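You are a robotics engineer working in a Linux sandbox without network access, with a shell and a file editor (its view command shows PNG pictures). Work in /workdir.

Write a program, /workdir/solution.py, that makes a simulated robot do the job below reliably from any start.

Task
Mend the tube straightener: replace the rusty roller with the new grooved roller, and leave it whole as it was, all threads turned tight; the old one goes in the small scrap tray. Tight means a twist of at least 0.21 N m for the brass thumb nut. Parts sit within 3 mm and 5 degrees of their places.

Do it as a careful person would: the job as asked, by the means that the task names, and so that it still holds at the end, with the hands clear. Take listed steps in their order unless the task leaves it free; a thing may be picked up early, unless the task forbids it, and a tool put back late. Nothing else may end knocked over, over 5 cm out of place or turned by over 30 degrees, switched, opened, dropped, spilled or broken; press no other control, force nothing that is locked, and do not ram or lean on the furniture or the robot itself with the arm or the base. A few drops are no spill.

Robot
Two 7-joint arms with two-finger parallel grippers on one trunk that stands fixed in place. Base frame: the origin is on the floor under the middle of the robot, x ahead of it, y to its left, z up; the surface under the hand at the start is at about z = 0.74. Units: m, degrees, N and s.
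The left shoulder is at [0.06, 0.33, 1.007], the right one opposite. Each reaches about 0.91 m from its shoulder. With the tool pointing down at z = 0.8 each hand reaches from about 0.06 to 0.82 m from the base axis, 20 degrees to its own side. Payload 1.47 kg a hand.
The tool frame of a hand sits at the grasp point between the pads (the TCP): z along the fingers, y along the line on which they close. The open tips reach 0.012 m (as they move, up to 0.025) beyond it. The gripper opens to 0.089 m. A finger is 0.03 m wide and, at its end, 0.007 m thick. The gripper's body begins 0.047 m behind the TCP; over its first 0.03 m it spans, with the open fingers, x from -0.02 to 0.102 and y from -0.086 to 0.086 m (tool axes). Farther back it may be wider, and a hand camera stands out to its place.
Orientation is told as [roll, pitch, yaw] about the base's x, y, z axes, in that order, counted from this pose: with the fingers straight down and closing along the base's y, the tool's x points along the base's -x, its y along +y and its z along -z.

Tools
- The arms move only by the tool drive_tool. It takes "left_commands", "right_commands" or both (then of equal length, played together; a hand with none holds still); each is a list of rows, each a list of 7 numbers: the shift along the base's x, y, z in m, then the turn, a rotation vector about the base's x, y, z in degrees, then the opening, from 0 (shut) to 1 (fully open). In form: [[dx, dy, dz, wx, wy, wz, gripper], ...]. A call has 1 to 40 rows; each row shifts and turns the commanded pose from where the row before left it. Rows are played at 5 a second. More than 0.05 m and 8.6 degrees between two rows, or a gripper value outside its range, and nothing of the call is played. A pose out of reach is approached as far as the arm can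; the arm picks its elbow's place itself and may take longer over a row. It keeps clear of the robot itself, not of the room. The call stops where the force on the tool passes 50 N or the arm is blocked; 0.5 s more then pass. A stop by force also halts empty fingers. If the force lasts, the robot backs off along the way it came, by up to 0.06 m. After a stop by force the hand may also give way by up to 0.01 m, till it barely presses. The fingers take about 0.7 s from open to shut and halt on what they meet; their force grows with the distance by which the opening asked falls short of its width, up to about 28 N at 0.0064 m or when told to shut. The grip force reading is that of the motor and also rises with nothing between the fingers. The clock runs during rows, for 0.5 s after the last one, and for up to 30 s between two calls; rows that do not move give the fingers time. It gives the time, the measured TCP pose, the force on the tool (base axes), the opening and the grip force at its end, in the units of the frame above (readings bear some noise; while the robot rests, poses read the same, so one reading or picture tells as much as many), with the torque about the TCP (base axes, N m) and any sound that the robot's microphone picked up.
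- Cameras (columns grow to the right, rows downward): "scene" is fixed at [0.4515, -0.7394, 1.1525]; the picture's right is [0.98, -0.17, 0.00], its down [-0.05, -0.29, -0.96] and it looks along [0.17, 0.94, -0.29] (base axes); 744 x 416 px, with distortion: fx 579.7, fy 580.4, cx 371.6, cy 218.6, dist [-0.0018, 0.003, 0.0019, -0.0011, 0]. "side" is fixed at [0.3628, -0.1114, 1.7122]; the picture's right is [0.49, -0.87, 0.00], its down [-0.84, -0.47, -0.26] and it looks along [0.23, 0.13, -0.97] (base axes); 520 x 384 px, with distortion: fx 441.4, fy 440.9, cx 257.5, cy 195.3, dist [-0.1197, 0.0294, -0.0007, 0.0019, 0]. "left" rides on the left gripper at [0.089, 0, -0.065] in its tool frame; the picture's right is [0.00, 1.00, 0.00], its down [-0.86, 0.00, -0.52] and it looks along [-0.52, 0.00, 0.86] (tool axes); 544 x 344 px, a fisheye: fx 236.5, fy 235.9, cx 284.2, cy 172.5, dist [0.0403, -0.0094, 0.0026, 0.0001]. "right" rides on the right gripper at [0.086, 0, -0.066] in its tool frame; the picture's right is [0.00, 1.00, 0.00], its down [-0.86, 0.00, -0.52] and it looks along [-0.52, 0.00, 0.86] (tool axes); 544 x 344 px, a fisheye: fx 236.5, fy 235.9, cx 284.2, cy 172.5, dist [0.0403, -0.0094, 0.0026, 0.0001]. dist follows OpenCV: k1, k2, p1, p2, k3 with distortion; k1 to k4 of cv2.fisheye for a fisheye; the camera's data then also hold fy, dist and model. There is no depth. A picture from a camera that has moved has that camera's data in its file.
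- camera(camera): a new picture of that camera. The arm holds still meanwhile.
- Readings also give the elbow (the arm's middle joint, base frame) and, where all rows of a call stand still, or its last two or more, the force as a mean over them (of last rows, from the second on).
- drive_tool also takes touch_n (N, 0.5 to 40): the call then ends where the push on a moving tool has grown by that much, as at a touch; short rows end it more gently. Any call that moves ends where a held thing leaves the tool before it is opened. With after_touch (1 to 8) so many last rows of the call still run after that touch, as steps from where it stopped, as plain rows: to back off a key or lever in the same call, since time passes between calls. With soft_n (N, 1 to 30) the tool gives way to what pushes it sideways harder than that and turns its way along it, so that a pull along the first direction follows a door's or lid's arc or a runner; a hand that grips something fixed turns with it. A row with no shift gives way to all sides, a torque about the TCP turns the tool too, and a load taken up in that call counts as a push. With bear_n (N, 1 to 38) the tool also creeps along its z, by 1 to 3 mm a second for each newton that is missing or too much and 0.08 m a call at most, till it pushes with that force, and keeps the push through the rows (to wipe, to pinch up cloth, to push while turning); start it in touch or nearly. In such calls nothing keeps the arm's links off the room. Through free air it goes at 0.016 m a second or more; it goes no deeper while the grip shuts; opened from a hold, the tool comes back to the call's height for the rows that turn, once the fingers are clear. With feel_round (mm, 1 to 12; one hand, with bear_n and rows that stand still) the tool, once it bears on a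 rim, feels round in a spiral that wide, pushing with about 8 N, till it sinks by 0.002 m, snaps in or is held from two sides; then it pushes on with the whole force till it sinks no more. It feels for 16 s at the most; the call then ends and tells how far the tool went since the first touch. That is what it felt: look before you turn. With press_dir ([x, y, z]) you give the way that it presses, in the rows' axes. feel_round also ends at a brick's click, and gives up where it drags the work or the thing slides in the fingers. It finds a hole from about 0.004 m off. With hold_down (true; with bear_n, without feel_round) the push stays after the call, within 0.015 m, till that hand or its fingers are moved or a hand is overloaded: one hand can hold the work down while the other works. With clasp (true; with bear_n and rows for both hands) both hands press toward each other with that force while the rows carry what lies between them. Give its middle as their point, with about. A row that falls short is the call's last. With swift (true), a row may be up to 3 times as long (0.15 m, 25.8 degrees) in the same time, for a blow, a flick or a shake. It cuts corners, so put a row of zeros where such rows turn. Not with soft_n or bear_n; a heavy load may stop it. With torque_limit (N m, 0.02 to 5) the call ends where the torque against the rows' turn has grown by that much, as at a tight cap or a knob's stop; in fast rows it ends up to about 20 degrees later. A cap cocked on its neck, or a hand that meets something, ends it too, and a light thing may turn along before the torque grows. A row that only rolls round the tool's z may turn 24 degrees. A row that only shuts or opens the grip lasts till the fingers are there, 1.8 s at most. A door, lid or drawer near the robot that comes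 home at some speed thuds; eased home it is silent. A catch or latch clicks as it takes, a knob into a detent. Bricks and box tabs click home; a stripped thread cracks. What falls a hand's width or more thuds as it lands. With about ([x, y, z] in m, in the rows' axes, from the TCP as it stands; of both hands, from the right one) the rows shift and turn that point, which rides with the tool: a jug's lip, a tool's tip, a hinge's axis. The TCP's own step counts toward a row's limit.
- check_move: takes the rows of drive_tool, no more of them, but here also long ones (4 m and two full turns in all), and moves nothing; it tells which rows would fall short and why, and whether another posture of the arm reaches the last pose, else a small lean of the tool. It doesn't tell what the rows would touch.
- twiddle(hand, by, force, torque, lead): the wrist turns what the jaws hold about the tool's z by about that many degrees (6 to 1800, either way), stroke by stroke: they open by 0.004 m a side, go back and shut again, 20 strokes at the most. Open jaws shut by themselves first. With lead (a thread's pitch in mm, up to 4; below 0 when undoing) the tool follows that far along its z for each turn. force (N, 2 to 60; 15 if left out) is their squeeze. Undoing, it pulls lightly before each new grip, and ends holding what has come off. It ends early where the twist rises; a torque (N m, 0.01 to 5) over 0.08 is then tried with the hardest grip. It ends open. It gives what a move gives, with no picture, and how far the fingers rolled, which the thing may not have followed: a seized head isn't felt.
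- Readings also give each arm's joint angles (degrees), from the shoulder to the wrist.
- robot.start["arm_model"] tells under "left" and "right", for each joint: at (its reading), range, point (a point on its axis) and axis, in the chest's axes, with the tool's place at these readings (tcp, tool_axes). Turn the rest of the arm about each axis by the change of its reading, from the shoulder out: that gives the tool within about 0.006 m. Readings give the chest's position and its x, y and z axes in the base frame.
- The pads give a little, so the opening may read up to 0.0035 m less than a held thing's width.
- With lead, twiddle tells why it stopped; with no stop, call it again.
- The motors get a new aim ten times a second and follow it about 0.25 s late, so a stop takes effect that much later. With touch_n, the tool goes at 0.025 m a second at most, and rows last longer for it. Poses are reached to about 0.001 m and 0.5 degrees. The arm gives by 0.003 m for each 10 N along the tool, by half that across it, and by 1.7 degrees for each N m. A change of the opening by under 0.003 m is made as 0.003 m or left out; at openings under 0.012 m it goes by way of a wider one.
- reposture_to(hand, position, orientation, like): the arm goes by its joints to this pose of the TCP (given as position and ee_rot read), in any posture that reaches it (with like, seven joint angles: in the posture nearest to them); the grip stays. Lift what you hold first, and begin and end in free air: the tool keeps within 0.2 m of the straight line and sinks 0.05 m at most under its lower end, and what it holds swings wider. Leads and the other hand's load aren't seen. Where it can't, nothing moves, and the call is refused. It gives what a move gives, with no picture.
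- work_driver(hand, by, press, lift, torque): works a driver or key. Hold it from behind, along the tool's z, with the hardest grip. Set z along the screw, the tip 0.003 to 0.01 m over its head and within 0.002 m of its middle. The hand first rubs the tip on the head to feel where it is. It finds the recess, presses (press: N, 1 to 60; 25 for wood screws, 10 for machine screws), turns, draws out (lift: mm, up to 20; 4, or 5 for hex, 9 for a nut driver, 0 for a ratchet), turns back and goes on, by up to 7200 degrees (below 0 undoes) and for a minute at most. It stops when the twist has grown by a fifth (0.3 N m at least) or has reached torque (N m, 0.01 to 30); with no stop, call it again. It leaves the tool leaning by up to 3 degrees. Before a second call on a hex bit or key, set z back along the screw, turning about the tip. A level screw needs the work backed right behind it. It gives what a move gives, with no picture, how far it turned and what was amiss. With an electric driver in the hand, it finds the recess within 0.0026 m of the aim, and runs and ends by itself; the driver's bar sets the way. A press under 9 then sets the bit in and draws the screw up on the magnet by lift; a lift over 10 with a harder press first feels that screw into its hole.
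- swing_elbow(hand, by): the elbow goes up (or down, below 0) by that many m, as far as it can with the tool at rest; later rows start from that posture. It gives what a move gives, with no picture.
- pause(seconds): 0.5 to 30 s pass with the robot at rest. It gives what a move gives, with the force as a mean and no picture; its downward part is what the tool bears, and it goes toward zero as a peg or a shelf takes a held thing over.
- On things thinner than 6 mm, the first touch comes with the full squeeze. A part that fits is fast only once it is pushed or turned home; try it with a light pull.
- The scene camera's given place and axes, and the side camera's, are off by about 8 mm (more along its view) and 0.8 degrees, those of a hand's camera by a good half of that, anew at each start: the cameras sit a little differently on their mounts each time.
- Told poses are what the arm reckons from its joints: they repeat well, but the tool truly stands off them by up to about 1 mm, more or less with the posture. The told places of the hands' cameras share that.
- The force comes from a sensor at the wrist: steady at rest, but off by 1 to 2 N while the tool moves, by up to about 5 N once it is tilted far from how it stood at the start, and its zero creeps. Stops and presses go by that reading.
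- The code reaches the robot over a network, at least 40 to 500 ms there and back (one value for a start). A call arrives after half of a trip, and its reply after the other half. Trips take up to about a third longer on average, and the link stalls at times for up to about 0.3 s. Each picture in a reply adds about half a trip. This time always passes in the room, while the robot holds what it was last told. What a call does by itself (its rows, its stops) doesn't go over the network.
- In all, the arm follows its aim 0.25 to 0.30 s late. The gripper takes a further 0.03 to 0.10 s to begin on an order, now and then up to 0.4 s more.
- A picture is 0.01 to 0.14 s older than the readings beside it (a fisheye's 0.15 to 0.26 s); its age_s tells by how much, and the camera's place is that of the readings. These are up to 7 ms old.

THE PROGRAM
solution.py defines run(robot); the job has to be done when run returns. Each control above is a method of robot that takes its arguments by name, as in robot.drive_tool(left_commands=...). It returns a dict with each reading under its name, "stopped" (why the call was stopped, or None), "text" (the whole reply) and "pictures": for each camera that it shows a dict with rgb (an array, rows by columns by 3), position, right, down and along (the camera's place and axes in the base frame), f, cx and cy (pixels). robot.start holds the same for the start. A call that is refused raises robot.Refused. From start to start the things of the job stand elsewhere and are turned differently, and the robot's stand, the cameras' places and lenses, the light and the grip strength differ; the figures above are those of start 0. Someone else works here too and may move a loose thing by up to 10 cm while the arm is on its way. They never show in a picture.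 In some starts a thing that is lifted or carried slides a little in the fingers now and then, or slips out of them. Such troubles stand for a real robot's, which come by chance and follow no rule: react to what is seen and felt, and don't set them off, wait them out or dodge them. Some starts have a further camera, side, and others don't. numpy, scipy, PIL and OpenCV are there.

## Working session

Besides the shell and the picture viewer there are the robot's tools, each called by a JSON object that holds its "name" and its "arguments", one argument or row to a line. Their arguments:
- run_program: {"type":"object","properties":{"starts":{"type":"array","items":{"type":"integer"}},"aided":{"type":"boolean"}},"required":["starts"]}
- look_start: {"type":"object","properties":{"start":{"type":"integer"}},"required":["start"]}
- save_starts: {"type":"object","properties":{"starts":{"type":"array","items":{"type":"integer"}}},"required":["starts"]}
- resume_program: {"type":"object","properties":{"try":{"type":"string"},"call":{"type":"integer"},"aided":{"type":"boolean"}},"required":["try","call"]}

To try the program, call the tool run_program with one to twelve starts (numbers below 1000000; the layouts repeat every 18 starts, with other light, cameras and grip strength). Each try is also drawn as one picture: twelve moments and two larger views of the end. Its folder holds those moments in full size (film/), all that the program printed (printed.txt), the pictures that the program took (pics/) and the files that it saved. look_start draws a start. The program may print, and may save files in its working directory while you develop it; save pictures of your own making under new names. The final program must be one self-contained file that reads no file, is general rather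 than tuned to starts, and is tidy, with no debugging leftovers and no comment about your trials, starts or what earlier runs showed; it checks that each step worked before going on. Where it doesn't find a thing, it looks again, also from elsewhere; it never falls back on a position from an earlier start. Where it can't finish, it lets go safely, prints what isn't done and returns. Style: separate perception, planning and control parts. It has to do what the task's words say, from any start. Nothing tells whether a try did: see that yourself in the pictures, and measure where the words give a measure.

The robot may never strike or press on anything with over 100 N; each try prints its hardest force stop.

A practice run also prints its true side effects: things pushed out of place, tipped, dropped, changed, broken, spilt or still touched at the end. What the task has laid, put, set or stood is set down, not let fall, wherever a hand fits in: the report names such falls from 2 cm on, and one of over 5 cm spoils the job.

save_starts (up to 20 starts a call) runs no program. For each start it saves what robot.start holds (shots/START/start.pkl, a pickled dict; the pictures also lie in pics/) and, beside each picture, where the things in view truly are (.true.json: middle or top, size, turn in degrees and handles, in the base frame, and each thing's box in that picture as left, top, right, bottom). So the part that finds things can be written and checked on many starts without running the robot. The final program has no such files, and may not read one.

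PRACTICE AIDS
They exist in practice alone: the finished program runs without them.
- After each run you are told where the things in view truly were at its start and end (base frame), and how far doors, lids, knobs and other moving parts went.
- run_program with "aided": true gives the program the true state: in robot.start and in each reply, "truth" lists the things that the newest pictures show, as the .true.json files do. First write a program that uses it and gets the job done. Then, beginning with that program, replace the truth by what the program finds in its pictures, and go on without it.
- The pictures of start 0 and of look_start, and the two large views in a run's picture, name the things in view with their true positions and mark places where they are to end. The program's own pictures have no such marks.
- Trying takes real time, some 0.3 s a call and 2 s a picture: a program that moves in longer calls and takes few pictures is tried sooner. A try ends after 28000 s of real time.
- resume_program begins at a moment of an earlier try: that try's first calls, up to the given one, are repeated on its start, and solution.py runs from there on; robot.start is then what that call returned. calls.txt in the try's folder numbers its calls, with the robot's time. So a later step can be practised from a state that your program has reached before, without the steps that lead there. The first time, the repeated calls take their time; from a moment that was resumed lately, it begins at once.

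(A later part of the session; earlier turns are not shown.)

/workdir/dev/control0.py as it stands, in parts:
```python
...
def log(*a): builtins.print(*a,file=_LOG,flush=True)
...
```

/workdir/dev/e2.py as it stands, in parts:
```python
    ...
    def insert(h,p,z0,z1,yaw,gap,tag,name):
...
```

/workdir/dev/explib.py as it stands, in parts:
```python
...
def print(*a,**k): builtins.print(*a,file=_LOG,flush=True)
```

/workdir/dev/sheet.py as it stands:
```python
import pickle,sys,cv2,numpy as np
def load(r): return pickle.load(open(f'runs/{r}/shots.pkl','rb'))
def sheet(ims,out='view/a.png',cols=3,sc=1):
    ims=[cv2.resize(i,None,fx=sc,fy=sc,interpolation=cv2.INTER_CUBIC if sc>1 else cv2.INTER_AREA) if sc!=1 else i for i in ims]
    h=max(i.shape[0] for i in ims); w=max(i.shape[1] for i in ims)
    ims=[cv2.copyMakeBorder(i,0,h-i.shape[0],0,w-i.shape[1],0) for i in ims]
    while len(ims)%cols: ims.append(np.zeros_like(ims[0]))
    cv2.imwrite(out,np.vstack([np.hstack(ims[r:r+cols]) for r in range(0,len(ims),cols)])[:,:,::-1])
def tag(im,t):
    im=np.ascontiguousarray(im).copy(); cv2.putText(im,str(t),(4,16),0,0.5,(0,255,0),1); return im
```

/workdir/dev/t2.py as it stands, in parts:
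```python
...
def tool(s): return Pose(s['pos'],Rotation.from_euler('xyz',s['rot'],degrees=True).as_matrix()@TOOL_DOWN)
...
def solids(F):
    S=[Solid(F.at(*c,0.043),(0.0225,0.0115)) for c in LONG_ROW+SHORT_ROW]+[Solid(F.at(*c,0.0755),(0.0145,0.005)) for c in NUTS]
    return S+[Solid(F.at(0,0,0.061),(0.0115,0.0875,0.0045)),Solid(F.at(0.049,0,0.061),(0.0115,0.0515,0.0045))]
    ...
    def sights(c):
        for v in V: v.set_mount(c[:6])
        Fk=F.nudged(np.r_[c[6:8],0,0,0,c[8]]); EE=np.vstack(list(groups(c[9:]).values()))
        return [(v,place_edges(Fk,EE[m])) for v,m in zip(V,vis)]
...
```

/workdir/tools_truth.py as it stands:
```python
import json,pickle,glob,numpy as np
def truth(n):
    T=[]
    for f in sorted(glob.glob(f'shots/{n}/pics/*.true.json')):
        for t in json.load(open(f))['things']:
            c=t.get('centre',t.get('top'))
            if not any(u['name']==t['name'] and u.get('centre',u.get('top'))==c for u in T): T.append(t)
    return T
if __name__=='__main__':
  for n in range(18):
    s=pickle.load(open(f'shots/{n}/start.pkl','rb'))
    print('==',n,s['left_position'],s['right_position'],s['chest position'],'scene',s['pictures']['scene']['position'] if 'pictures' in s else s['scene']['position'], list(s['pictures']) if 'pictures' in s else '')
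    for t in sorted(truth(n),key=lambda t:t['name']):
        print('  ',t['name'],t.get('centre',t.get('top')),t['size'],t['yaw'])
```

```bash
cd /workdir
mkdir -p src2; cat > src2/a_head.py <<'E'
"""Mend the tube straightener: swap its rusty roller for the new one and do all nuts up tight.

Models describe the parts, perception finds them in the hand cameras' pictures, planning picks
hands, grips and places, control moves the hands, and the job strings the steps together.
Lengths are in metres and angles in degrees, in the robot's base frame.
"""
import math
from dataclasses import dataclass

import cv2
import numpy as np
from scipy.spatial.transform import Rotation


class Trouble(Exception):
    """A step did not work."""


class Slipped(Trouble):
    """The held part left the fingers."""


# ======================================================================================
# Geometry
# ======================================================================================

UP = np.array([0.0, 0.0, 1.0])
TOOL_DOWN = np.diag([-1.0, 1.0, -1.0])


def attitude(yaw, tilt=0.0):
    """A lean about y, then a turn about the vertical. A positive tilt raises a hand's camera."""
    return Rotation.from_euler("yz", [tilt, yaw], degrees=True)


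def wrap(angle, period=360.0):
    return (angle + period / 2) % period - period / 2


def apart(a, b):
    """Level distance between two points."""
    return math.hypot(a[0] - b[0], a[1] - b[1])


@dataclass
class Pose:
    origin: np.ndarray
    axes: np.ndarray

    @staticmethod
    def level(x, y, z, yaw=0.0):
        return Pose(np.array([x, y, z], float), attitude(yaw).as_matrix())

    @property
    def yaw(self):
        return math.degrees(math.atan2(-self.axes[0, 1], self.axes[1, 1]))

    @property
    def lean(self):
        return math.degrees(math.acos(min(1.0, abs(self.axes[2, 2]))))

    def place(self, points):
        return np.asarray(points, float) @ self.axes.T + self.origin

    def local(self, points):
        return (np.asarray(points, float) - self.origin) @ self.axes

    def at(self, x, y, z):
        return Pose(self.place([x, y, z]), self.axes)

    def carry(self, pose):
        """The base-frame pose of `pose`, which is given in this frame."""
        return Pose(self.place(pose.origin), self.axes @ pose.axes)

    def relative(self, pose):
        return Pose(self.local(pose.origin), self.axes.T @ pose.axes)

    def nudged(self, change):
        """This pose after a shift and a small turn (rotation vector, rad), both in its own axes."""
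        return Pose(self.place(change[:3]), self.axes @ Rotation.from_rotvec(change[3:]).as_matrix())


@dataclass
class Solid:
    """A box (three half sizes) or a cylinder (radius and half height) about the middle of `pose`."""
    pose: Pose
    half: tuple

    def distance(self, points):
        p = np.abs(self.pose.local(points))
        if len(self.half) == 2:
            p = np.stack([np.hypot(p[..., 0], p[..., 1]), p[..., 2]], -1)
        p = p - self.half
        return np.linalg.norm(np.maximum(p, 0), axis=-1) + np.minimum(p.max(-1), 0)

    def outline(self, spacing=0.008):
        """Points on its upright sides."""
        rim = circle(self.half[0], 0, 24) if len(self.half) == 2 else rectangle(self.half, 0, spacing, 0)
        return self.pose.place(np.vstack([rim[:, :3] + z * UP for z in spread(self.half[-1], spacing)]))


def distance_to(solids, points):
    nearest = np.full(np.shape(points)[:-1], np.inf)
    for solid in solids:
        nearest = np.minimum(nearest, solid.distance(points))
    return nearest


def spread(half, spacing):
    return np.linspace(-half, half, int(2 * half / spacing) + 2)


def circle(radius, z, count, middle=(0.0, 0.0)):
    """Points of a level circle, as rows of position and direction."""
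    a = (np.arange(count) + 0.5) * 2 * np.pi / count
    c, s, o = np.cos(a), np.sin(a), np.zeros(count)
    return np.stack([middle[0] + radius * c, middle[1] + radius * s, o + z, -s, c, o], -1)


def rings(radii, z, middle=(0.0, 0.0)):
    return np.vstack([circle(radius, z, 8 + int(1500 * radius), middle) for radius in radii])


def rectangle(half, z, spacing, corner=0.002, middle=(0.0, 0.0)):
    """Points of a level rectangle without its corners, as rows of position and direction."""
    rows = []
    for side in (-1, 1):
        rows += [[side * half[0], y, z, 0, side, 0] for y in spread(half[1] - corner, spacing)]
        rows += [[x, side * half[1], z, -side, 0, 0] for x in spread(half[0] - corner, spacing)]
    return np.array(rows, float) + [*middle, 0, 0, 0, 0]


def place_edges(pose, edges):
    return np.hstack([pose.place(edges[:, :3]), edges[:, 3:] @ pose.axes.T])
E
cat > src2/b_models.py <<'E'


# ======================================================================================
# Models
# ======================================================================================

BENCH = 0.74
WORK_AREA = (0.62, 0.0, 0.30, 0.56)      # middle and half sizes of the bench within reach
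FULL_GAP = 0.089

# The straightener's frame: origin on the bench under the middle pin of the long row,
# x toward the short row, y along the rows.
LONG_ROW = [(0.0, -0.072), (0.0, 0.0), (0.0, 0.072)]
SHORT_ROW = [(0.049, -0.036), (0.049, 0.036)]
STUDS = [LONG_ROW[0], LONG_ROW[2], *SHORT_ROW]
BASE_MIDDLE = (0.0245, 0.0)
ROLLER_SEAT, BAR_SEAT, NUT_SEAT, STUD_TOP = 0.031, 0.056, 0.066, 0.079
NUT_PITCH = 0.00125
NUT_TWIST = 0.30                         # N m, with a margin over what counts as tight


@dataclass(eq=False)
class Kind:
    """A sort of part, in its own frame: origin in the middle of its foot, z up."""
    name: str
    half: tuple          # radius, or half width and half length
    height: float
    edges: np.ndarray    # edges of its top
    pattern: list        # (colours, points) that tell it from its surroundings
    tips: float = 0.0    # how far over its foot the finger tips take it
    period: float = 0.0  # turn after which it looks the same; 0 if it is round

    @property
    def width(self):
        return 2 * self.half[0]

    def solid(self, pose):
        return Solid(pose.at(0, 0, self.height / 2), (*self.half, self.height / 2))


def roller_kind(name, colour):
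    edges = np.vstack([circle(0.0228, 0.0233, 56), circle(0.0066, 0.024, 24)])
    pattern = [((colour,), rings([0.013, 0.016, 0.019], 0.024)), (("dark", "black"), rings([0.001, 0.003], 0.024)),
               (("wood", "red"), rings([0.04], 0.01))]
    return Kind(name, (0.023,), 0.024, edges, pattern, tips=0.003)


def bar_kind(name, length):
    pattern = [(("black", "dark"), rectangle((0.008, length / 2 - 0.004), 0.01, 0.004)),
               (("wood", "red"), rectangle((0.02, length / 2 + 0.008), 0.005, 0.004))]
    edges = rectangle((0.0119, length / 2 - 0.0001), 0.01, 0.003)
    return Kind(name, (0.012, length / 2), 0.01, edges, pattern, tips=0.0018, period=180.0)


def base_pattern():
    plate = np.vstack([rectangle((w, w + 0.05), 0.03, 0.006, middle=BASE_MIDDLE) for w in (0.04, 0.05)])
    bare = [min(apart(point, pin) for pin in LONG_ROW + SHORT_ROW) > 0.03 for point in plate]
    bars = [rectangle((0.005, 0.055), 0.066, 0.005), rectangle((0.005, 0.019), 0.066, 0.005, middle=(0.049, 0))]
    return [(("orange",), plate[bare]), (("black", "dark"), np.vstack(bars)),
            (("brass",), np.vstack([rings([0.009], 0.081, stud) for stud in STUDS])),
            (("wood",), rectangle((0.08, 0.15), 0.015, 0.008, middle=BASE_MIDDLE))]


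NEW_ROLLER = roller_kind("new roller", "steel")
RUSTY_ROLLER = roller_kind("rusty roller", "rust")
LONG_BAR = bar_kind("long tie bar", 0.176)
SHORT_BAR = bar_kind("short tie bar", 0.104)
NUT = Kind("thumb nut", (0.015,), 0.015, np.vstack([circle(0.01485, 0.0142, 48), circle(0.0046, 0.015, 20)]),
           [(("brass",), rings([0.0075, 0.01, 0.0125], 0.015)), (("dark", "black"), rings([0.001, 0.002], 0.015)),
            (("wood", "red"), rings([0.024], 0.008))], tips=0.003)
TRAY = Kind("scrap tray", (0.06, 0.075), 0.036, rectangle((0.06, 0.075), 0.036, 0.005, 0.012),
            [(("red",), np.vstack([rectangle((0.054, 0.069), z, 0.006) for z in (0.005, 0.035)])),
             (("wood",), rectangle((0.08, 0.095), 0.018, 0.006))], period=180.0)
TRAY_FLOOR = 0.004
BASE = Kind("straightener", (0.0577, 0.1087), 0.03, rectangle((0.0577, 0.1087), 0.0277, 0.006, 0.01, BASE_MIDDLE),
            base_pattern(), period=360.0)


def tip_reach(gap):
    """How far the finger tips stand out beyond the tool point at this opening."""
    return float(np.interp(gap, [0.024, 0.03, 0.046, 0.058, 0.075, 0.089],
                           [0.0254, 0.0248, 0.0235, 0.0215, 0.0175, 0.0124]))


def finger_solids(tool, gap):
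    tip = tip_reach(gap)
    return [Solid(tool.at(0, side * (gap / 2 + thick), tip - back - long), (wide, thick, long))
            for side in (-1, 1)
            for wide, thick, back, long in ((0.016, 0.004, 0.0, 0.03), (0.016, 0.008, 0.018, 0.022),
                                            (0.018, 0.022, 0.044, 0.028))]


def palm_solid(tool):
    return Solid(tool.at(0.045, 0, -0.087), (0.065, 0.05, 0.04))
E
cat > src2/c_perception.py <<'E'


# ======================================================================================
# Perception
# ======================================================================================

# Colours relative to the bench's wood: mean and spread of log(r/g), log(g/b) and log(g).
COLOURS = {
    "wood": ((-0.02, -0.01, -0.08), (0.075, 0.065, 0.33)),
    "orange": ((0.27, 0.19, -0.08), (0.11, 0.17, 0.25)),
    "red": ((0.75, 0.02, -0.6), (0.28, 0.14, 0.42)),
    "rust": ((0.22, 0.05, -0.85), (0.11, 0.1, 0.3)),
    "brass": ((-0.03, 0.26, 0.05), (0.07, 0.17, 0.27)),
    "steel": ((-0.17, -0.16, 0.15), (0.06, 0.07, 0.27)),
    "black": ((-0.21, -0.26, -0.85), (0.08, 0.08, 0.35)),
    "dark": ((0.0, 0.05, -1.45), (0.2, 0.28, 0.42)),
}


def bench_grid(area, cell):
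    """Points of a level grid on the bench, with x down the rows; `area` is middle and half sizes."""
    x, y = (area[i] + cell * np.arange(-round(area[i + 2] / cell), round(area[i + 2] / cell) + 1) for i in (0, 1))
    return np.stack(np.broadcast_arrays(x[:, None], y[None], BENCH), -1)


def pick_pixels(image, pixels):
    return cv2.remap(image, np.ascontiguousarray(pixels, np.float32), None, cv2.INTER_LINEAR)


class View:
    """One picture of a hand's fisheye camera. `mount` corrects its told pose (shift, turn in its own axes)."""

    def __init__(self, picture, mount, fingers):
        self.picture = picture
        self.rgb = np.asarray(picture["rgb"], np.uint8)
        self.lab = cv2.cvtColor(self.rgb.astype(np.float32) / 255, cv2.COLOR_RGB2Lab)
        self.told_axes = Rotation.from_matrix(
            np.array([picture["right"], picture["down"], picture["along"]], float)).as_matrix()
        self.set_mount(mount)
        self.open = self.unhidden(fingers)
        self.shares = self.classify()

    def set_mount(self, mount):
        self.origin = np.asarray(self.picture["position"], float) + self.told_axes.T @ mount[:3]
        self.axes = Rotation.from_rotvec(mount[3:]).as_matrix() @ self.told_axes

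    def project(self, points, widest=1.1):
        """Pixels (column, row) of points in the base frame."""
        pic = self.picture
        x, y, z = np.moveaxis((np.asarray(points) - self.origin) @ self.axes.T, -1, 0)
        r = np.hypot(x, y) + 1e-12
        angle = np.arctan2(r, z)
        scale = angle * np.polyval([*pic["dist"][3::-1], 1.0], np.minimum(angle, 1.3) ** 2) / r
        pixels = np.stack([pic["f"] * x * scale + pic["cx"], pic["fy"] * y * scale + pic["cy"]], -1)
        return np.where((angle < widest)[..., None], pixels, -1000.0)

    def unhidden(self, solids):
        """An image that is 1 where none of the solids shows."""
        mask = np.ones(self.rgb.shape[:2], np.float32)
        for solid in solids:
            pixels = self.project(solid.outline(), widest=math.pi)
            cv2.fillConvexPoly(mask, cv2.convexHull(np.round(pixels).astype(np.int32)), 0.0)
        return cv2.erode(mask, np.ones((3, 3), np.uint8), borderValue=0)

    def shows(self, pixels):
        return pick_pixels(self.open, np.reshape(pixels, (-1, *np.shape(pixels)[-2:]))).reshape(
            np.shape(pixels)[:-1]) > 0.99

    def classify(self):
        """For each colour, an image of how likely each pixel is of it."""
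        grid = bench_grid(WORK_AREA, 0.01)
        pixels = self.project(grid)
        seen = self.shows(pixels)
        if not seen.any():
            raise Trouble("the camera does not see the bench")
        distance = np.linalg.norm(grid - self.origin, axis=-1)
        seen &= distance <= np.median(distance[seen])
        logs = np.log(cv2.GaussianBlur(self.rgb.astype(np.float32), (0, 0), 0.7) + 8)
        r, g, b = np.moveaxis(logs - np.median(pick_pixels(logs, pixels)[seen], 0), -1, 0)
        features = np.stack([r - g, g - b, g], -1)
        fits = {name: (1 + np.sum(((features - mean) / sigma) ** 2, -1) / 6) ** -4.5 / np.prod(sigma)
                for name, (mean, sigma) in COLOURS.items()}
        total = sum(fits.values())
        return {name: (fit / total).astype(np.float32) for name, fit in fits.items()}

    def share(self, colours, points):
        """How likely each point of a two-dimensional array shows one of the colours, and which are seen."""
        pixels = self.project(points)
        return pick_pixels(sum(self.shares[name] for name in colours), pixels), self.shows(pixels)


def spot(view, kind, area, cell, yaws, floor=0.0, hidden=()):
    """The level poses at which a kind's colour pattern matches best, as (score, pose), best first."""
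    size = int(max(np.hypot(*points[:, :2].T).max() for _, points in kind.pattern) / cell) + 2
    grid = bench_grid((*area[:2], area[2] + size * cell, area[3] + size * cell), cell) + floor * UP
    clear = view.unhidden(hidden)
    layers = []
    for colours, points in kind.pattern:
        for z in np.unique(points[:, 2]):
            share, seen = view.share(colours, grid + z * UP)
            seen &= pick_pixels(clear, view.project(grid + z * UP)) > 0.99
            layers.append((colours, np.where(seen, share, 0.2).astype(np.float32), points[points[:, 2] == z, :3],
                           len(points)))
    scores = []
    for yaw in yaws:
        sums = {}
        for colours, share, points, count in layers:
            kernel = np.zeros((2 * size + 1, 2 * size + 1), np.float32)
            np.add.at(kernel, tuple(np.round(attitude(yaw).apply(points)[:, :2] / cell).astype(int).T + size), 1 / count)
            sums[colours] = sums.get(colours, 0) + cv2.filter2D(share, -1, kernel)[size:-size, size:-size]
        scores.append(np.exp(np.mean([np.log(np.maximum(s, 0) + 0.05) for s in sums.values()], 0)))
    best, turn = np.max(scores, 0), np.argmax(scores, 0)
    peaks = np.argwhere(best >= cv2.dilate(best, np.ones((size | 1, size | 1), np.uint8)))
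    peaks = sorted(map(tuple, peaks), key=lambda peak: -best[peak])[:3]
    return [(float(best[i, j]), Pose.level(*grid[i + size, j + size], yaws[turn[i, j]])) for i, j in peaks]


def visible_edges(view, pose, edges, solids):
    """Those of a model's edges that the camera sees past the fingers and the given solids."""
    points = pose.place(edges[:, :3])
    rays = view.origin - points
    along = points[:, None] + (rays / np.linalg.norm(rays, axis=1, keepdims=True))[:, None] * np.geomspace(
        0.003, 0.09, 24)[:, None]
    return edges[view.shows(view.project(points)) & (distance_to(solids, along).min(1) > 0)]


def find_edges(view, edges, reach):
    """For each model edge point, the nearest strong colour step across it: pixel, normal and strength."""
    pixels = view.project(edges[:, :3])
    along = view.project(edges[:, :3] + 1e-4 * edges[:, 3:]) - pixels
    along /= np.linalg.norm(along, axis=1, keepdims=True) + 1e-12
    normal = np.stack([along[:, 1], -along[:, 0]], -1)
    offsets = np.arange(-reach - 1, reach + 1.01, 0.25)
    across = pixels[:, None] + normal[:, None] * offsets[:, None]
    profile = sum(pick_pixels(view.lab, across + along[:, None] * shift) for shift in (-1, 0, 1)) / 3
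    step = np.linalg.norm(profile[:, 4:] - profile[:, :-4], axis=-1)
    offsets = offsets[2:-2]
    middle = step[:, 1:-1]
    peaks = (middle >= step[:, :-2]) & (middle > step[:, 2:])
    merit = peaks * np.minimum(middle, 25) * np.exp(-0.5 * (offsets[1:-1] / reach) ** 2)
    best, rows = merit.argmax(1) + 1, np.arange(len(edges))
    before, top, after = (step[rows, best + i] for i in (-1, 0, 1))
    fine = 0.125 * (after - before) / np.maximum(2 * top - before - after, 1e-6)
    found = pixels + normal * (offsets[best] + np.clip(fine, -0.25, 0.25))[:, None]
    return found, normal, np.clip((top - 2) / 6, 0, 1) * (merit.max(1) > 0) * view.shows(found)


def settle(sights, matches, change, freedom, spread_px):
    """Robust least squares of `change` on fixed edge matches; `freedom` is each entry's prior spread."""
    free = np.flatnonzero(freedom)
    strength = np.concatenate([m[2] for m in matches])

    def misfit(c):
        return np.concatenate([np.sum((view.project(edges[:, :3], math.pi) - found) * normal, 1)
                               for (view, edges), (found, normal, _) in zip(sights(c), matches)])

    for _ in range(4):
        residual = misfit(change)
        slopes = np.stack([(misfit(change + 1e-6 * np.eye(len(change))[i]) - residual) / 1e-6 for i in free], 1)
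        weight = strength / (1 + (residual / spread_px) ** 2) ** 2
        prior = 1 / freedom[free] ** 2
        step = np.linalg.solve(slopes.T @ (slopes * weight[:, None]) + np.diag(prior),
                               -slopes.T @ (weight * residual) - prior * change[free])
        change = change.copy()
        change[free] += step
    return change, float(np.mean(strength * (np.abs(misfit(change)) < 0.8)))


def fit_edges(sights, freedom, reaches, change):
    """Fit `change` so that `sights(change)`, a list of (view, edges), lies on the pictures' edges."""
    for reach in reaches:
        matches = [find_edges(view, edges, reach) for view, edges in sights(change)]
        change, agreement = settle(sights, matches, change, np.asarray(freedom, float), max(0.8, reach / 2))
    return change, agreement


def fit_pose(view, pose, edges, freedom, reaches=(4, 3, 2, 1.5), solids=()):
    """Refine a pose on a model's edges; gives it with the share of the visible edges that agree."""
    seen = visible_edges(view, pose, edges, solids)
    if len(seen) < 0.2 * len(edges):
        return pose, 0.0
    change, agreement = fit_edges(lambda c: [(view, place_edges(pose.nudged(c), seen))], freedom, reaches, np.zeros(6))
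    return pose.nudged(change), agreement
E
cat > dev/lib.py <<'E'
import sys,glob,pickle; sys.path.insert(0,'dev'); sys.path.insert(0,'.')
from sheet import *
from tools_truth import truth
for f in sorted(glob.glob('src2/*.py')): exec(compile(open(f).read(),f,'exec'))
np.set_printoptions(precision=2,suppress=True,linewidth=160)
def toolpose(p,r): return Pose(np.array(p),Rotation.from_euler('xyz',r,degrees=True).as_matrix()@TOOL_DOWN)
def draw(v,pts,im=None,sc=2,col=(0,255,0)):
    if im is None: im=cv2.resize(v.rgb,None,fx=sc,fy=sc,interpolation=cv2.INTER_CUBIC)
    for p in v.project(pts[:,:3]): cv2.circle(im,tuple(np.round((p*sc+(sc-1)/2)*16).astype(int).tolist()),14,col,-1,cv2.LINE_AA,4)
    return im
PAL=dict(wood=(190,150,110),orange=(255,130,0),red=(220,0,0),rust=(110,50,20),brass=(255,255,0),steel=(200,220,255),black=(40,40,160),dark=(0,0,0))
def classes(v): return (sum(v.shares[k][...,None]*np.array(PAL[k]) for k in PAL)*(0.4+0.6*v.open[...,None])).astype(np.uint8)
E
cat > dev/t4.py <<'E'
exec(open('dev/lib.py').read())
import time
ims=[]
for d in sorted(glob.glob('shots/*'),key=lambda d:int(d[6:])):
    n=int(d[6:]); s=pickle.load(open(d+'/start.pkl','rb')); T=truth(n); t0=time.time()
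    c=[t['centre'] for t in T if t['name']=='long tie bar'][0]; tr=[t for t in T if t['name']=='strt scrap'][0]
    nw=[t['centre'] for t in T if t['name']=='grooved roller' and t['centre'][2]<.76][0]
    out=f'{n:2d}'
    for side in ('left','right'):
        v=View(s['pictures'][side],np.zeros(6),finger_solids(toolpose(s[side+'_position'],s[side+'_ee_rot']),.089))
        r=spot(v,BASE,WORK_AREA,0.005,np.arange(0,360,6)); out+=' | base %.2f/%.2f e%3.0f y%3.0f'%(r[0][0],r[1][0],1e3*apart(r[0][1].origin,c),r[0][1].yaw)
        q=spot(v,TRAY,WORK_AREA,0.005,np.arange(0,180,6)); out+=' tray %.2f/%.2f e%3.0f y%3.0f'%(q[0][0],q[1][0],1e3*apart(q[0][1].origin,tr['top']),wrap(q[0][1].yaw-tr['yaw']-90,180))
        b=r[0][1]
        w=spot(v,NEW_ROLLER,WORK_AREA,0.002,[0],hidden=[Solid(b.at(.0245,0,.04),(.05,.1,.04))]); out+=' new %.2f/%.2f e%3.0f'%(w[0][0],w[1][0],1e3*apart(w[0][1].origin,nw))
        if n in (0,5,13,16,21,22): ims+=[v.rgb,classes(v)]
    print(out,round(time.time()-t0,1))
sheet(ims[:16],cols=4,sc=0.8)
E
python dev/t4.py
```

```text
 0 | base 0.76/0.34 e 21 y -0 tray 0.83/0.34 e 18 y -2 new 0.56/0.53 e490 | base 0.84/0.31 e  4 y -0 tray 0.80/0.37 e 20 y -2 new 0.63/0.56 e  4 2.5
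 1 | base 0.77/0.31 e  7 y -0 tray 0.79/0.36 e  6 y  2 new 0.60/0.54 e  9 | base 0.84/0.34 e  8 y -0 tray 0.51/0.46 e 15 y -4 new 0.90/0.60 e  5 2.4
 2 | base 0.53/0.31 e  7 y -0 tray 0.76/0.30 e 13 y  2 new 0.54/0.54 e424 | base 0.71/0.31 e  2 y -0 tray 0.71/0.35 e 12 y -4 new 0.57/0.53 e501 2.4
 3 | base 0.85/0.32 e  6 y -0 tray 0.87/0.37 e  1 y  2 new 0.51/0.49 e818 | base 0.78/0.32 e 11 y -0 tray 0.70/0.37 e  6 y  2 new 0.84/0.53 e  8 2.5
 4 | base 0.77/0.31 e  1 y -0 tray 0.78/0.33 e  7 y -4 new 0.69/0.56 e  2 | base 0.70/0.31 e  6 y -0 tray 0.67/0.36 e 35 y  2 new 0.83/0.56 e  7 2.5
 5 | base 0.65/0.32 e 10 y -0 tray 0.71/0.31 e 10 y  3 new 0.62/0.60 e  6 | base 0.56/0.31 e  9 y -0 tray 0.72/0.36 e 38 y  3 new 0.84/0.53 e  8 2.6
 6 | base 0.76/0.31 e 16 y -0 tray 0.85/0.35 e  9 y -4 new 0.58/0.54 e894 | base 0.78/0.30 e  7 y -0 tray 0.74/0.32 e  6 y -4 new 0.83/0.57 e  4 2.6
 7 | base 0.55/0.30 e 19 y -0 tray 0.70/0.28 e 16 y -3 new 0.55/0.54 e828 | base 0.70/0.32 e 11 y -0 tray 0.73/0.36 e 13 y -3 new 0.69/0.52 e  3 2.5
 8 | base 0.75/0.30 e 15 y -0 tray 0.73/0.33 e  6 y  1 new 0.67/0.54 e  7 | base 0.76/0.31 e  6 y -0 tray 0.69/0.36 e  5 y -5 new 0.92/0.53 e  7 2.6
 9 | base 0.74/0.31 e  4 y -0 tray 0.83/0.34 e  3 y -3 new 0.53/0.52 e458 | base 0.81/0.32 e  4 y -0 tray 0.75/0.37 e  8 y -3 new 0.87/0.47 e  4 2.5
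10 | base 0.77/0.30 e 12 y -0 tray 0.80/0.28 e  1 y -2 new 0.90/0.50 e  7 | base 0.80/0.33 e 10 y -0 tray 0.65/0.35 e 10 y  4 new 0.88/0.54 e  6 2.5
11 | base 0.81/0.31 e  4 y -0 tray 0.82/0.35 e  4 y  1 new 0.60/0.55 e  1 | base 0.71/0.31 e  9 y -0 tray 0.66/0.37 e  8 y  1 new 0.94/0.50 e  5 2.5
12 | base 0.78/0.31 e  7 y -0 tray 0.81/0.35 e  8 y  0 new 0.54/0.53 e510 | base 0.85/0.34 e  9 y -0 tray 0.69/0.35 e 34 y -6 new 0.88/0.66 e  9 2.5
13 | base 0.60/0.29 e 14 y -0 tray 0.66/0.30 e  9 y  3 new 0.48/0.46 e436 | base 0.54/0.32 e 12 y -0 tray 0.67/0.34 e  5 y -3 new 0.77/0.60 e  9 2.6
14 | base 0.78/0.31 e 10 y -0 tray 0.85/0.37 e  5 y  3 new 0.64/0.58 e  4 | base 0.84/0.32 e  9 y -0 tray 0.72/0.37 e  9 y -3 new 0.56/0.56 e  6 2.6
15 | base 0.56/0.32 e 19 y -0 tray 0.76/0.29 e 17 y -3 new 0.61/0.53 e553 | base 0.79/0.34 e  7 y -0 tray 0.71/0.36 e  6 y -3 new 0.78/0.59 e  5 2.6
16 | base 0.63/0.30 e  8 y -0 tray 0.80/0.35 e  8 y  3 new 0.58/0.57 e415 | base 0.73/0.32 e  3 y -0 tray 0.67/0.34 e 15 y -3 new 0.53/0.51 e545 2.5
17 | base 0.70/0.31 e  6 y -0 tray 0.71/0.33 e  6 y  0 new 0.55/0.53 e861 | base 0.74/0.32 e  4 y -0 tray 0.71/0.37 e 23 y  0 new 0.86/0.46 e  3 2.5
18 | base 0.75/0.31 e 15 y -0 tray 0.81/0.36 e  8 y -2 new 0.44/0.40 e231 | base 0.77/0.32 e  4 y -0 tray 0.77/0.37 e  9 y -2 new 0.53/0.40 e  1 2.5
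19 | base 0.73/0.30 e 17 y -0 tray 0.81/0.35 e  5 y  2 new 0.57/0.54 e164 | base 0.63/0.31 e  7 y -0 tray 0.65/0.34 e 14 y -4 new 0.92/0.55 e  2 2.4
20 | base 0.72/0.32 e  8 y -0 tray 0.73/0.31 e  6 y -4 new 0.49/0.49 e408 | base 0.65/0.31 e  2 y -0 tray 0.67/0.35 e 11 y-10 new 0.72/0.59 e  8 2.4
21 | base 0.79/0.30 e  9 y -0 tray 0.81/0.29 e  4 y -4 new 0.55/0.49 e  6 | base 0.75/0.32 e  7 y -0 tray 0.68/0.37 e 36 y -4 new 0.89/0.53 e  8 2.5
22 | base 0.71/0.30 e  4 y -0 tray 0.80/0.34 e  8 y -4 new 0.55/0.50 e811 | base 0.70/0.31 e 11 y -0 tray 0.64/0.36 e 26 y  8 new 0.88/0.50 e  4 2.5
23 | base 0.60/0.31 e  3 y -0 tray 0.79/0.30 e  6 y -3 new 0.59/0.59 e328 | base 0.68/0.32 e  3 y -0 tray 0.69/0.36 e 20 y 87 new 0.87/0.65 e  2 2.4
24 | base 0.76/0.30 e 17 y -0 tray 0.83/0.34 e  5 y -4 new 0.55/0.51 e338 | base 0.79/0.32 e 10 y -0 tray 0.70/0.36 e 22 y -4 new 0.68/0.51 e  7 2.6
25 | base 0.72/0.30 e  4 y -0 tray 0.77/0.35 e  1 y -3 new 0.53/0.52 e323 | base 0.72/0.31 e 11 y -0 tray 0.68/0.37 e 13 y -3 new 0.86/0.55 e  6 2.4
26 | base 0.73/0.31 e  7 y -0 tray 0.79/0.36 e  1 y  1 new 0.76/0.53 e  6 | base 0.73/0.31 e  7 y -0 tray 0.70/0.36 e  5 y -5 new 0.92/0.56 e  1 2.4
27 | base 0.74/0.30 e  6 y -0 tray 0.80/0.34 e  4 y  3 new 0.54/0.54 e451 | base 0.65/0.32 e  4 y -0 tray 0.71/0.37 e  9 y -3 new 0.86/0.43 e  3 2.4
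29 | base 0.77/0.31 e 15 y -0 tray 0.85/0.36 e  8 y  1 new 0.80/0.57 e  6 | base 0.77/0.32 e  4 y -0 tray 0.72/0.37 e  4 y  1 new 0.89/0.43 e  1 2.4
30 | base 0.65/0.30 e  9 y -0 tray 0.78/0.35 e  6 y  0 new 0.55/0.55 e504 | base 0.74/0.31 e 15 y -0 tray 0.70/0.36 e 32 y -6 new 0.93/0.48 e  9 2.6
32 | base 0.82/0.31 e  4 y -0 tray 0.79/0.36 e  7 y  3 new 0.65/0.56 e  6 | base 0.77/0.32 e  7 y -0 tray 0.67/0.37 e 16 y  3 new 0.49/0.43 e  5 2.4
33 | base 0.73/0.31 e  8 y -0 tray 0.78/0.34 e  1 y -3 new 0.57/0.56 e697 | base 0.65/0.32 e  8 y -0 tray 0.71/0.37 e 19 y -3 new 0.82/0.55 e  4 2.6
34 | base 0.61/0.27 e 19 y -0 tray 0.69/0.28 e 10 y  3 new 0.56/0.56 e315 | base 0.75/0.31 e  7 y -0 tray 0.74/0.37 e 17 y -3 new 0.57/0.53 e 89 2.6
35 | base 0.82/0.31 e 14 y -0 tray 0.83/0.36 e  5 y  0 new 0.60/0.56 e875 | base 0.69/0.32 e  1 y -0 tray 0.73/0.37 e  5 y -6 new 0.84/0.51 e  5 2.6
36 | base 0.68/0.30 e  7 y -0 tray 0.78/0.35 e  6 y  4 new 0.48/0.48 e638 | base 0.67/0.31 e 14 y -0 tray 0.78/0.36 e 19 y -2 new 0.53/0.45 e410 2.6
37 | base 0.75/0.32 e  9 y -0 tray 0.75/0.29 e  3 y  2 new 0.56/0.55 e770 | base 0.66/0.31 e  9 y -0 tray 0.61/0.36 e 37 y-16 new 0.91/0.49 e  2 2.5
38 | base 0.71/0.30 e 14 y -0 tray 0.77/0.34 e 15 y -4 new 0.60/0.57 e632 | base 0.64/0.32 e 14 y -0 tray 0.72/0.37 e 18 y -4 new 0.80/0.59 e  8 2.4
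39 | base 0.81/0.31 e  9 y -0 tray 0.80/0.35 e  4 y  2 new 0.46/0.45 e186 | base 0.71/0.32 e 18 y -0 tray 0.68/0.37 e 21 y  2 new 0.78/0.51 e  8 2.4
```

View /workdir/view/a.png

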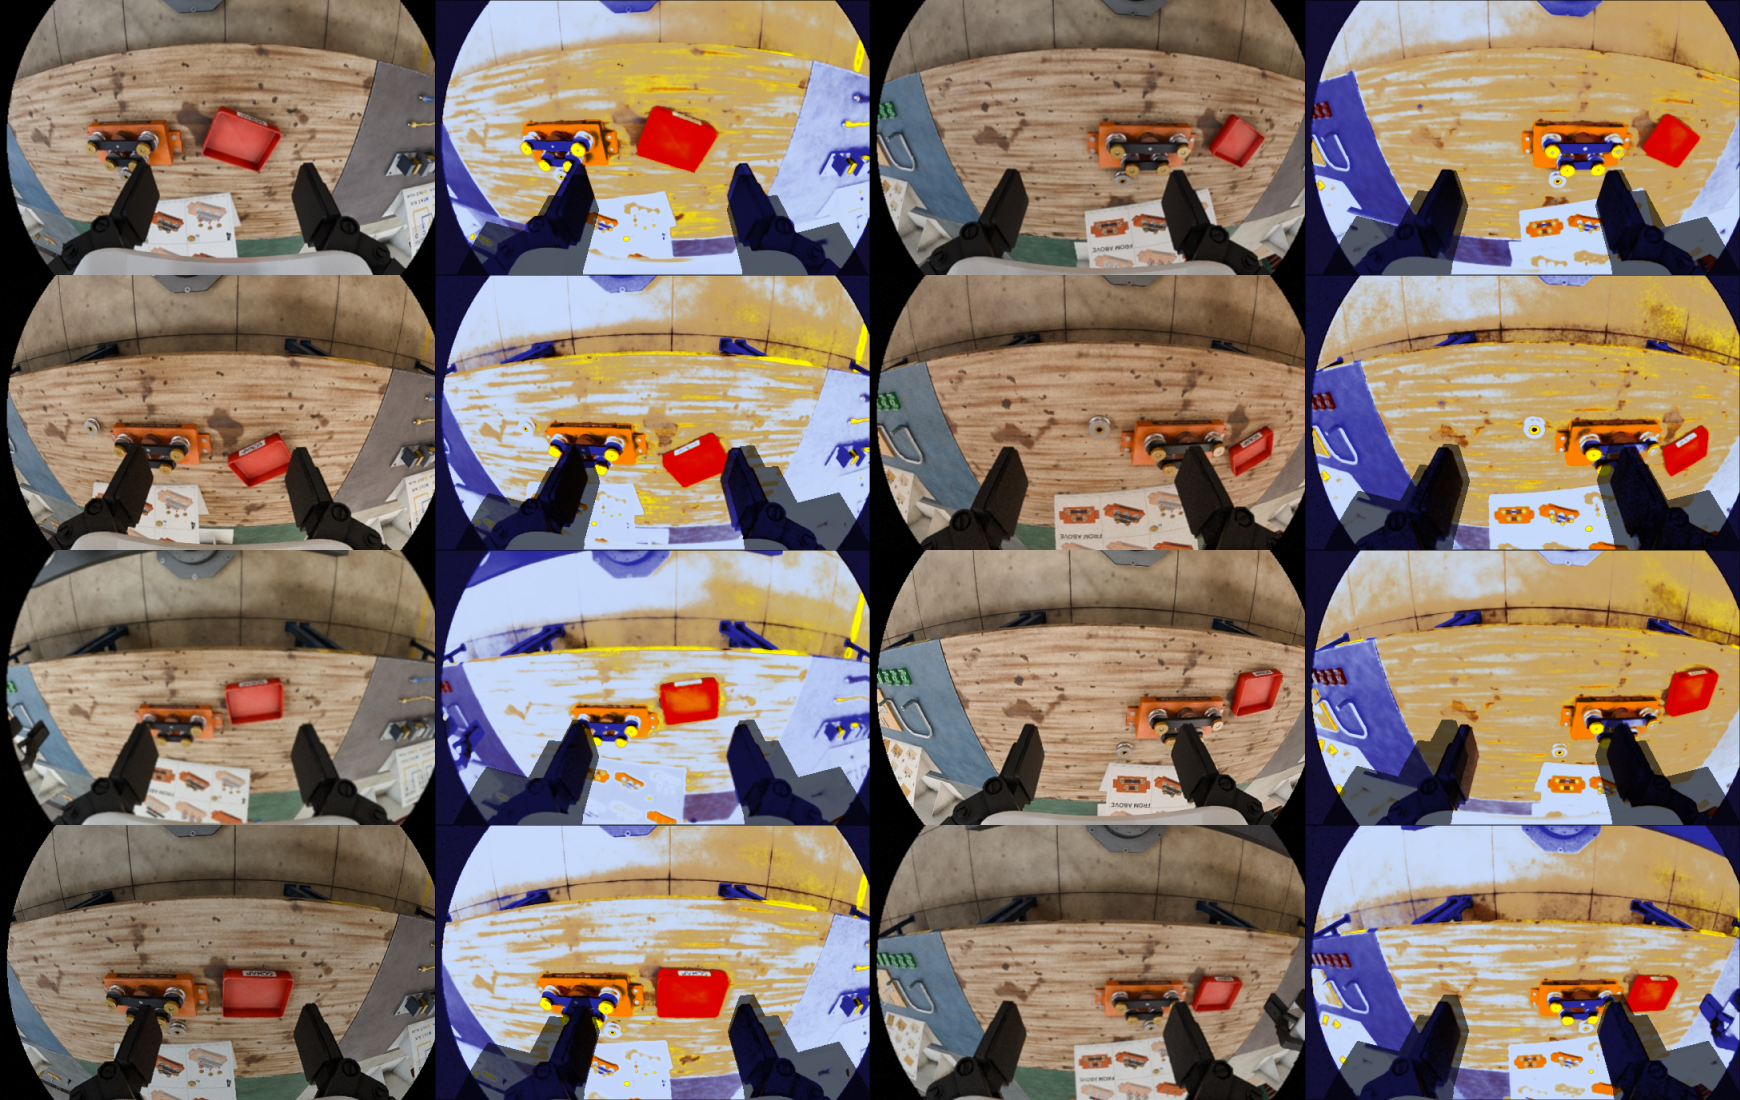

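```bash
cd /workdir; python - <<'E'
import re
s=open('src2/b_models.py').read()
s=s.replace('''    pattern = [((colour,), rings([0.013, 0.016, 0.019], 0.024)), (("dark", "black"), rings([0.001, 0.003], 0.024)),
               (("wood", "red"), rings([0.04], 0.01))]''','''    pattern = [((colour,), rings([0.014, 0.017, 0.02], 0.024)), (("brass",), rings([0.0085], 0.024)),
               (("dark", "black"), rings([0.001, 0.003], 0.024)), (("wood", "red"), rings([0.04], 0.01))]''')
open('src2/b_models.py','w').write(s)
s=open('src2/c_perception.py').read()
s=s.replace('''        grid = bench_grid(WORK_AREA, 0.01)
''','''        grid = bench_grid((*WORK_AREA[:2], 0.6 * WORK_AREA[2], 0.8 * WORK_AREA[3]), 0.01)
''')
s=s.replace('''        total = sum(fits.values())''','''        fits["wood"] *= 2.5
        total = sum(fits.values())''')
s=s.replace('''"wood": ((-0.02, -0.01, -0.08), (0.075, 0.065, 0.33))''','''"wood": ((-0.01, -0.01, -0.08), (0.075, 0.065, 0.33))''')
open('src2/c_perception.py','w').write(s)
E
cat > dev/t5.py <<'E'
exec(open('dev/lib.py').read())
ims=[];G=[];B=[]
items=[]
for d in sorted(glob.glob('shots/*'),key=lambda d:int(d[6:]))[::2]:
    n=int(d[6:]); s=pickle.load(open(d+'/start.pkl','rb'))
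    items+=[(n,s['pictures'][k],toolpose(s[k+'_position'],s[k+'_ee_rot']),truth(n)) for k in ('left','right')]
for r in ['010_start5','011_start16','011_start6','011_start28','011_start31']:
    S=load(r); T=[t for s in S[:8] for t in s['truth']]
    items+=[(r,s['pic'],toolpose(s['pos'],s['rot']),T) for s in S[:8]]
for n,pic,tool,T in items:
    c=[t['centre'] for t in T if t['name']=='long tie bar'][0]
    nw=[t['centre'] for t in T if t['name']=='grooved roller' and t['centre'][2]<.76][0]
    v=View(pic,np.zeros(6),finger_solids(tool,.089)); b=Pose.level(c[0],c[1],BENCH)
    out=''
    for sc,p in spot(v,NEW_ROLLER,WORK_AREA,0.002,[0],hidden=[Solid(b.at(.0245,0,.04),(.05,.1,.035))]):
        q,ag=fit_pose(v,p,NEW_ROLLER.edges,[.004,.004,0,0,0,0],(2,1.5))
        good=apart(q.origin,nw)<0.025
        (G if good else B).append((sc,ag,np.linalg.norm(q.origin-v.origin)))
    if isinstance(n,str) and '16' in n: ims+=[v.rgb,classes(v)]
G=np.array(G);B=np.array(B)
print(len(items),len(G)); print(G[np.argsort(G[:,0]*G[:,1])].T); print(B[np.argsort(-B[:,0]*B[:,1])[:15]].T); print(B[:,0].max(),B[:,1].max())
sheet(ims[:16],cols=4,sc=0.8)
E
python dev/t5.py
```

```text
78 54
[[0.51 0.35 0.36 0.41 0.38 0.46 0.38 0.49 0.38 0.33 0.43 0.45 0.48 0.62 0.4  0.54 0.38 0.45 0.75 0.48 0.42 0.49 0.36 0.56 0.46 0.41 0.55 0.47 0.57 0.58 0.55
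  0.43 0.91 0.63 0.55 0.58 0.74 0.52 0.64 0.73 0.89 0.94 0.71 0.74 0.65 0.86 0.86 0.74 0.84 0.79 0.91 0.92 0.75 0.83]
 [0.15 0.61 0.62 0.6  0.69 0.57 0.71 0.55 0.73 0.85 0.66 0.64 0.66 0.53 0.84 0.61 0.88 0.76 0.46 0.73 0.85 0.73 1.   0.68 0.83 0.96 0.73 0.85 0.71 0.69 0.77
  0.99 0.47 0.73 0.85 0.8  0.64 0.91 0.76 0.67 0.58 0.55 0.73 0.71 0.82 0.65 0.68 0.79 0.72 0.77 0.68 0.72 0.9  0.88]
 [0.2  0.33 0.63 0.57 0.29 0.25 0.37 0.52 0.68 0.35 0.28 0.27 0.59 0.29 0.52 0.53 0.61 0.64 0.44 0.38 0.51 0.64 0.22 0.37 0.55 0.37 0.6  0.62 0.45 0.57 0.47
  0.6  0.26 0.3  0.26 0.64 0.38 0.42 0.51 0.29 0.25 0.39 0.3  0.26 0.55 0.46 0.38 0.2  0.41 0.52 0.26 0.24 0.5  0.38]]
[[0.37 0.36 0.34 0.35 0.36 0.33 0.34 0.35 0.38 0.4  0.36 0.42 0.34 0.35 0.34]
 [0.71 0.66 0.68 0.56 0.54 0.58 0.56 0.54 0.48 0.45 0.5  0.42 0.51 0.48 0.47]
 [0.73 0.67 0.59 0.39 0.36 0.74 0.71 0.67 0.78 0.42 0.36 0.49 0.8  0.54 0.76]]
0.46280360221862793 0.7094711065292358
```

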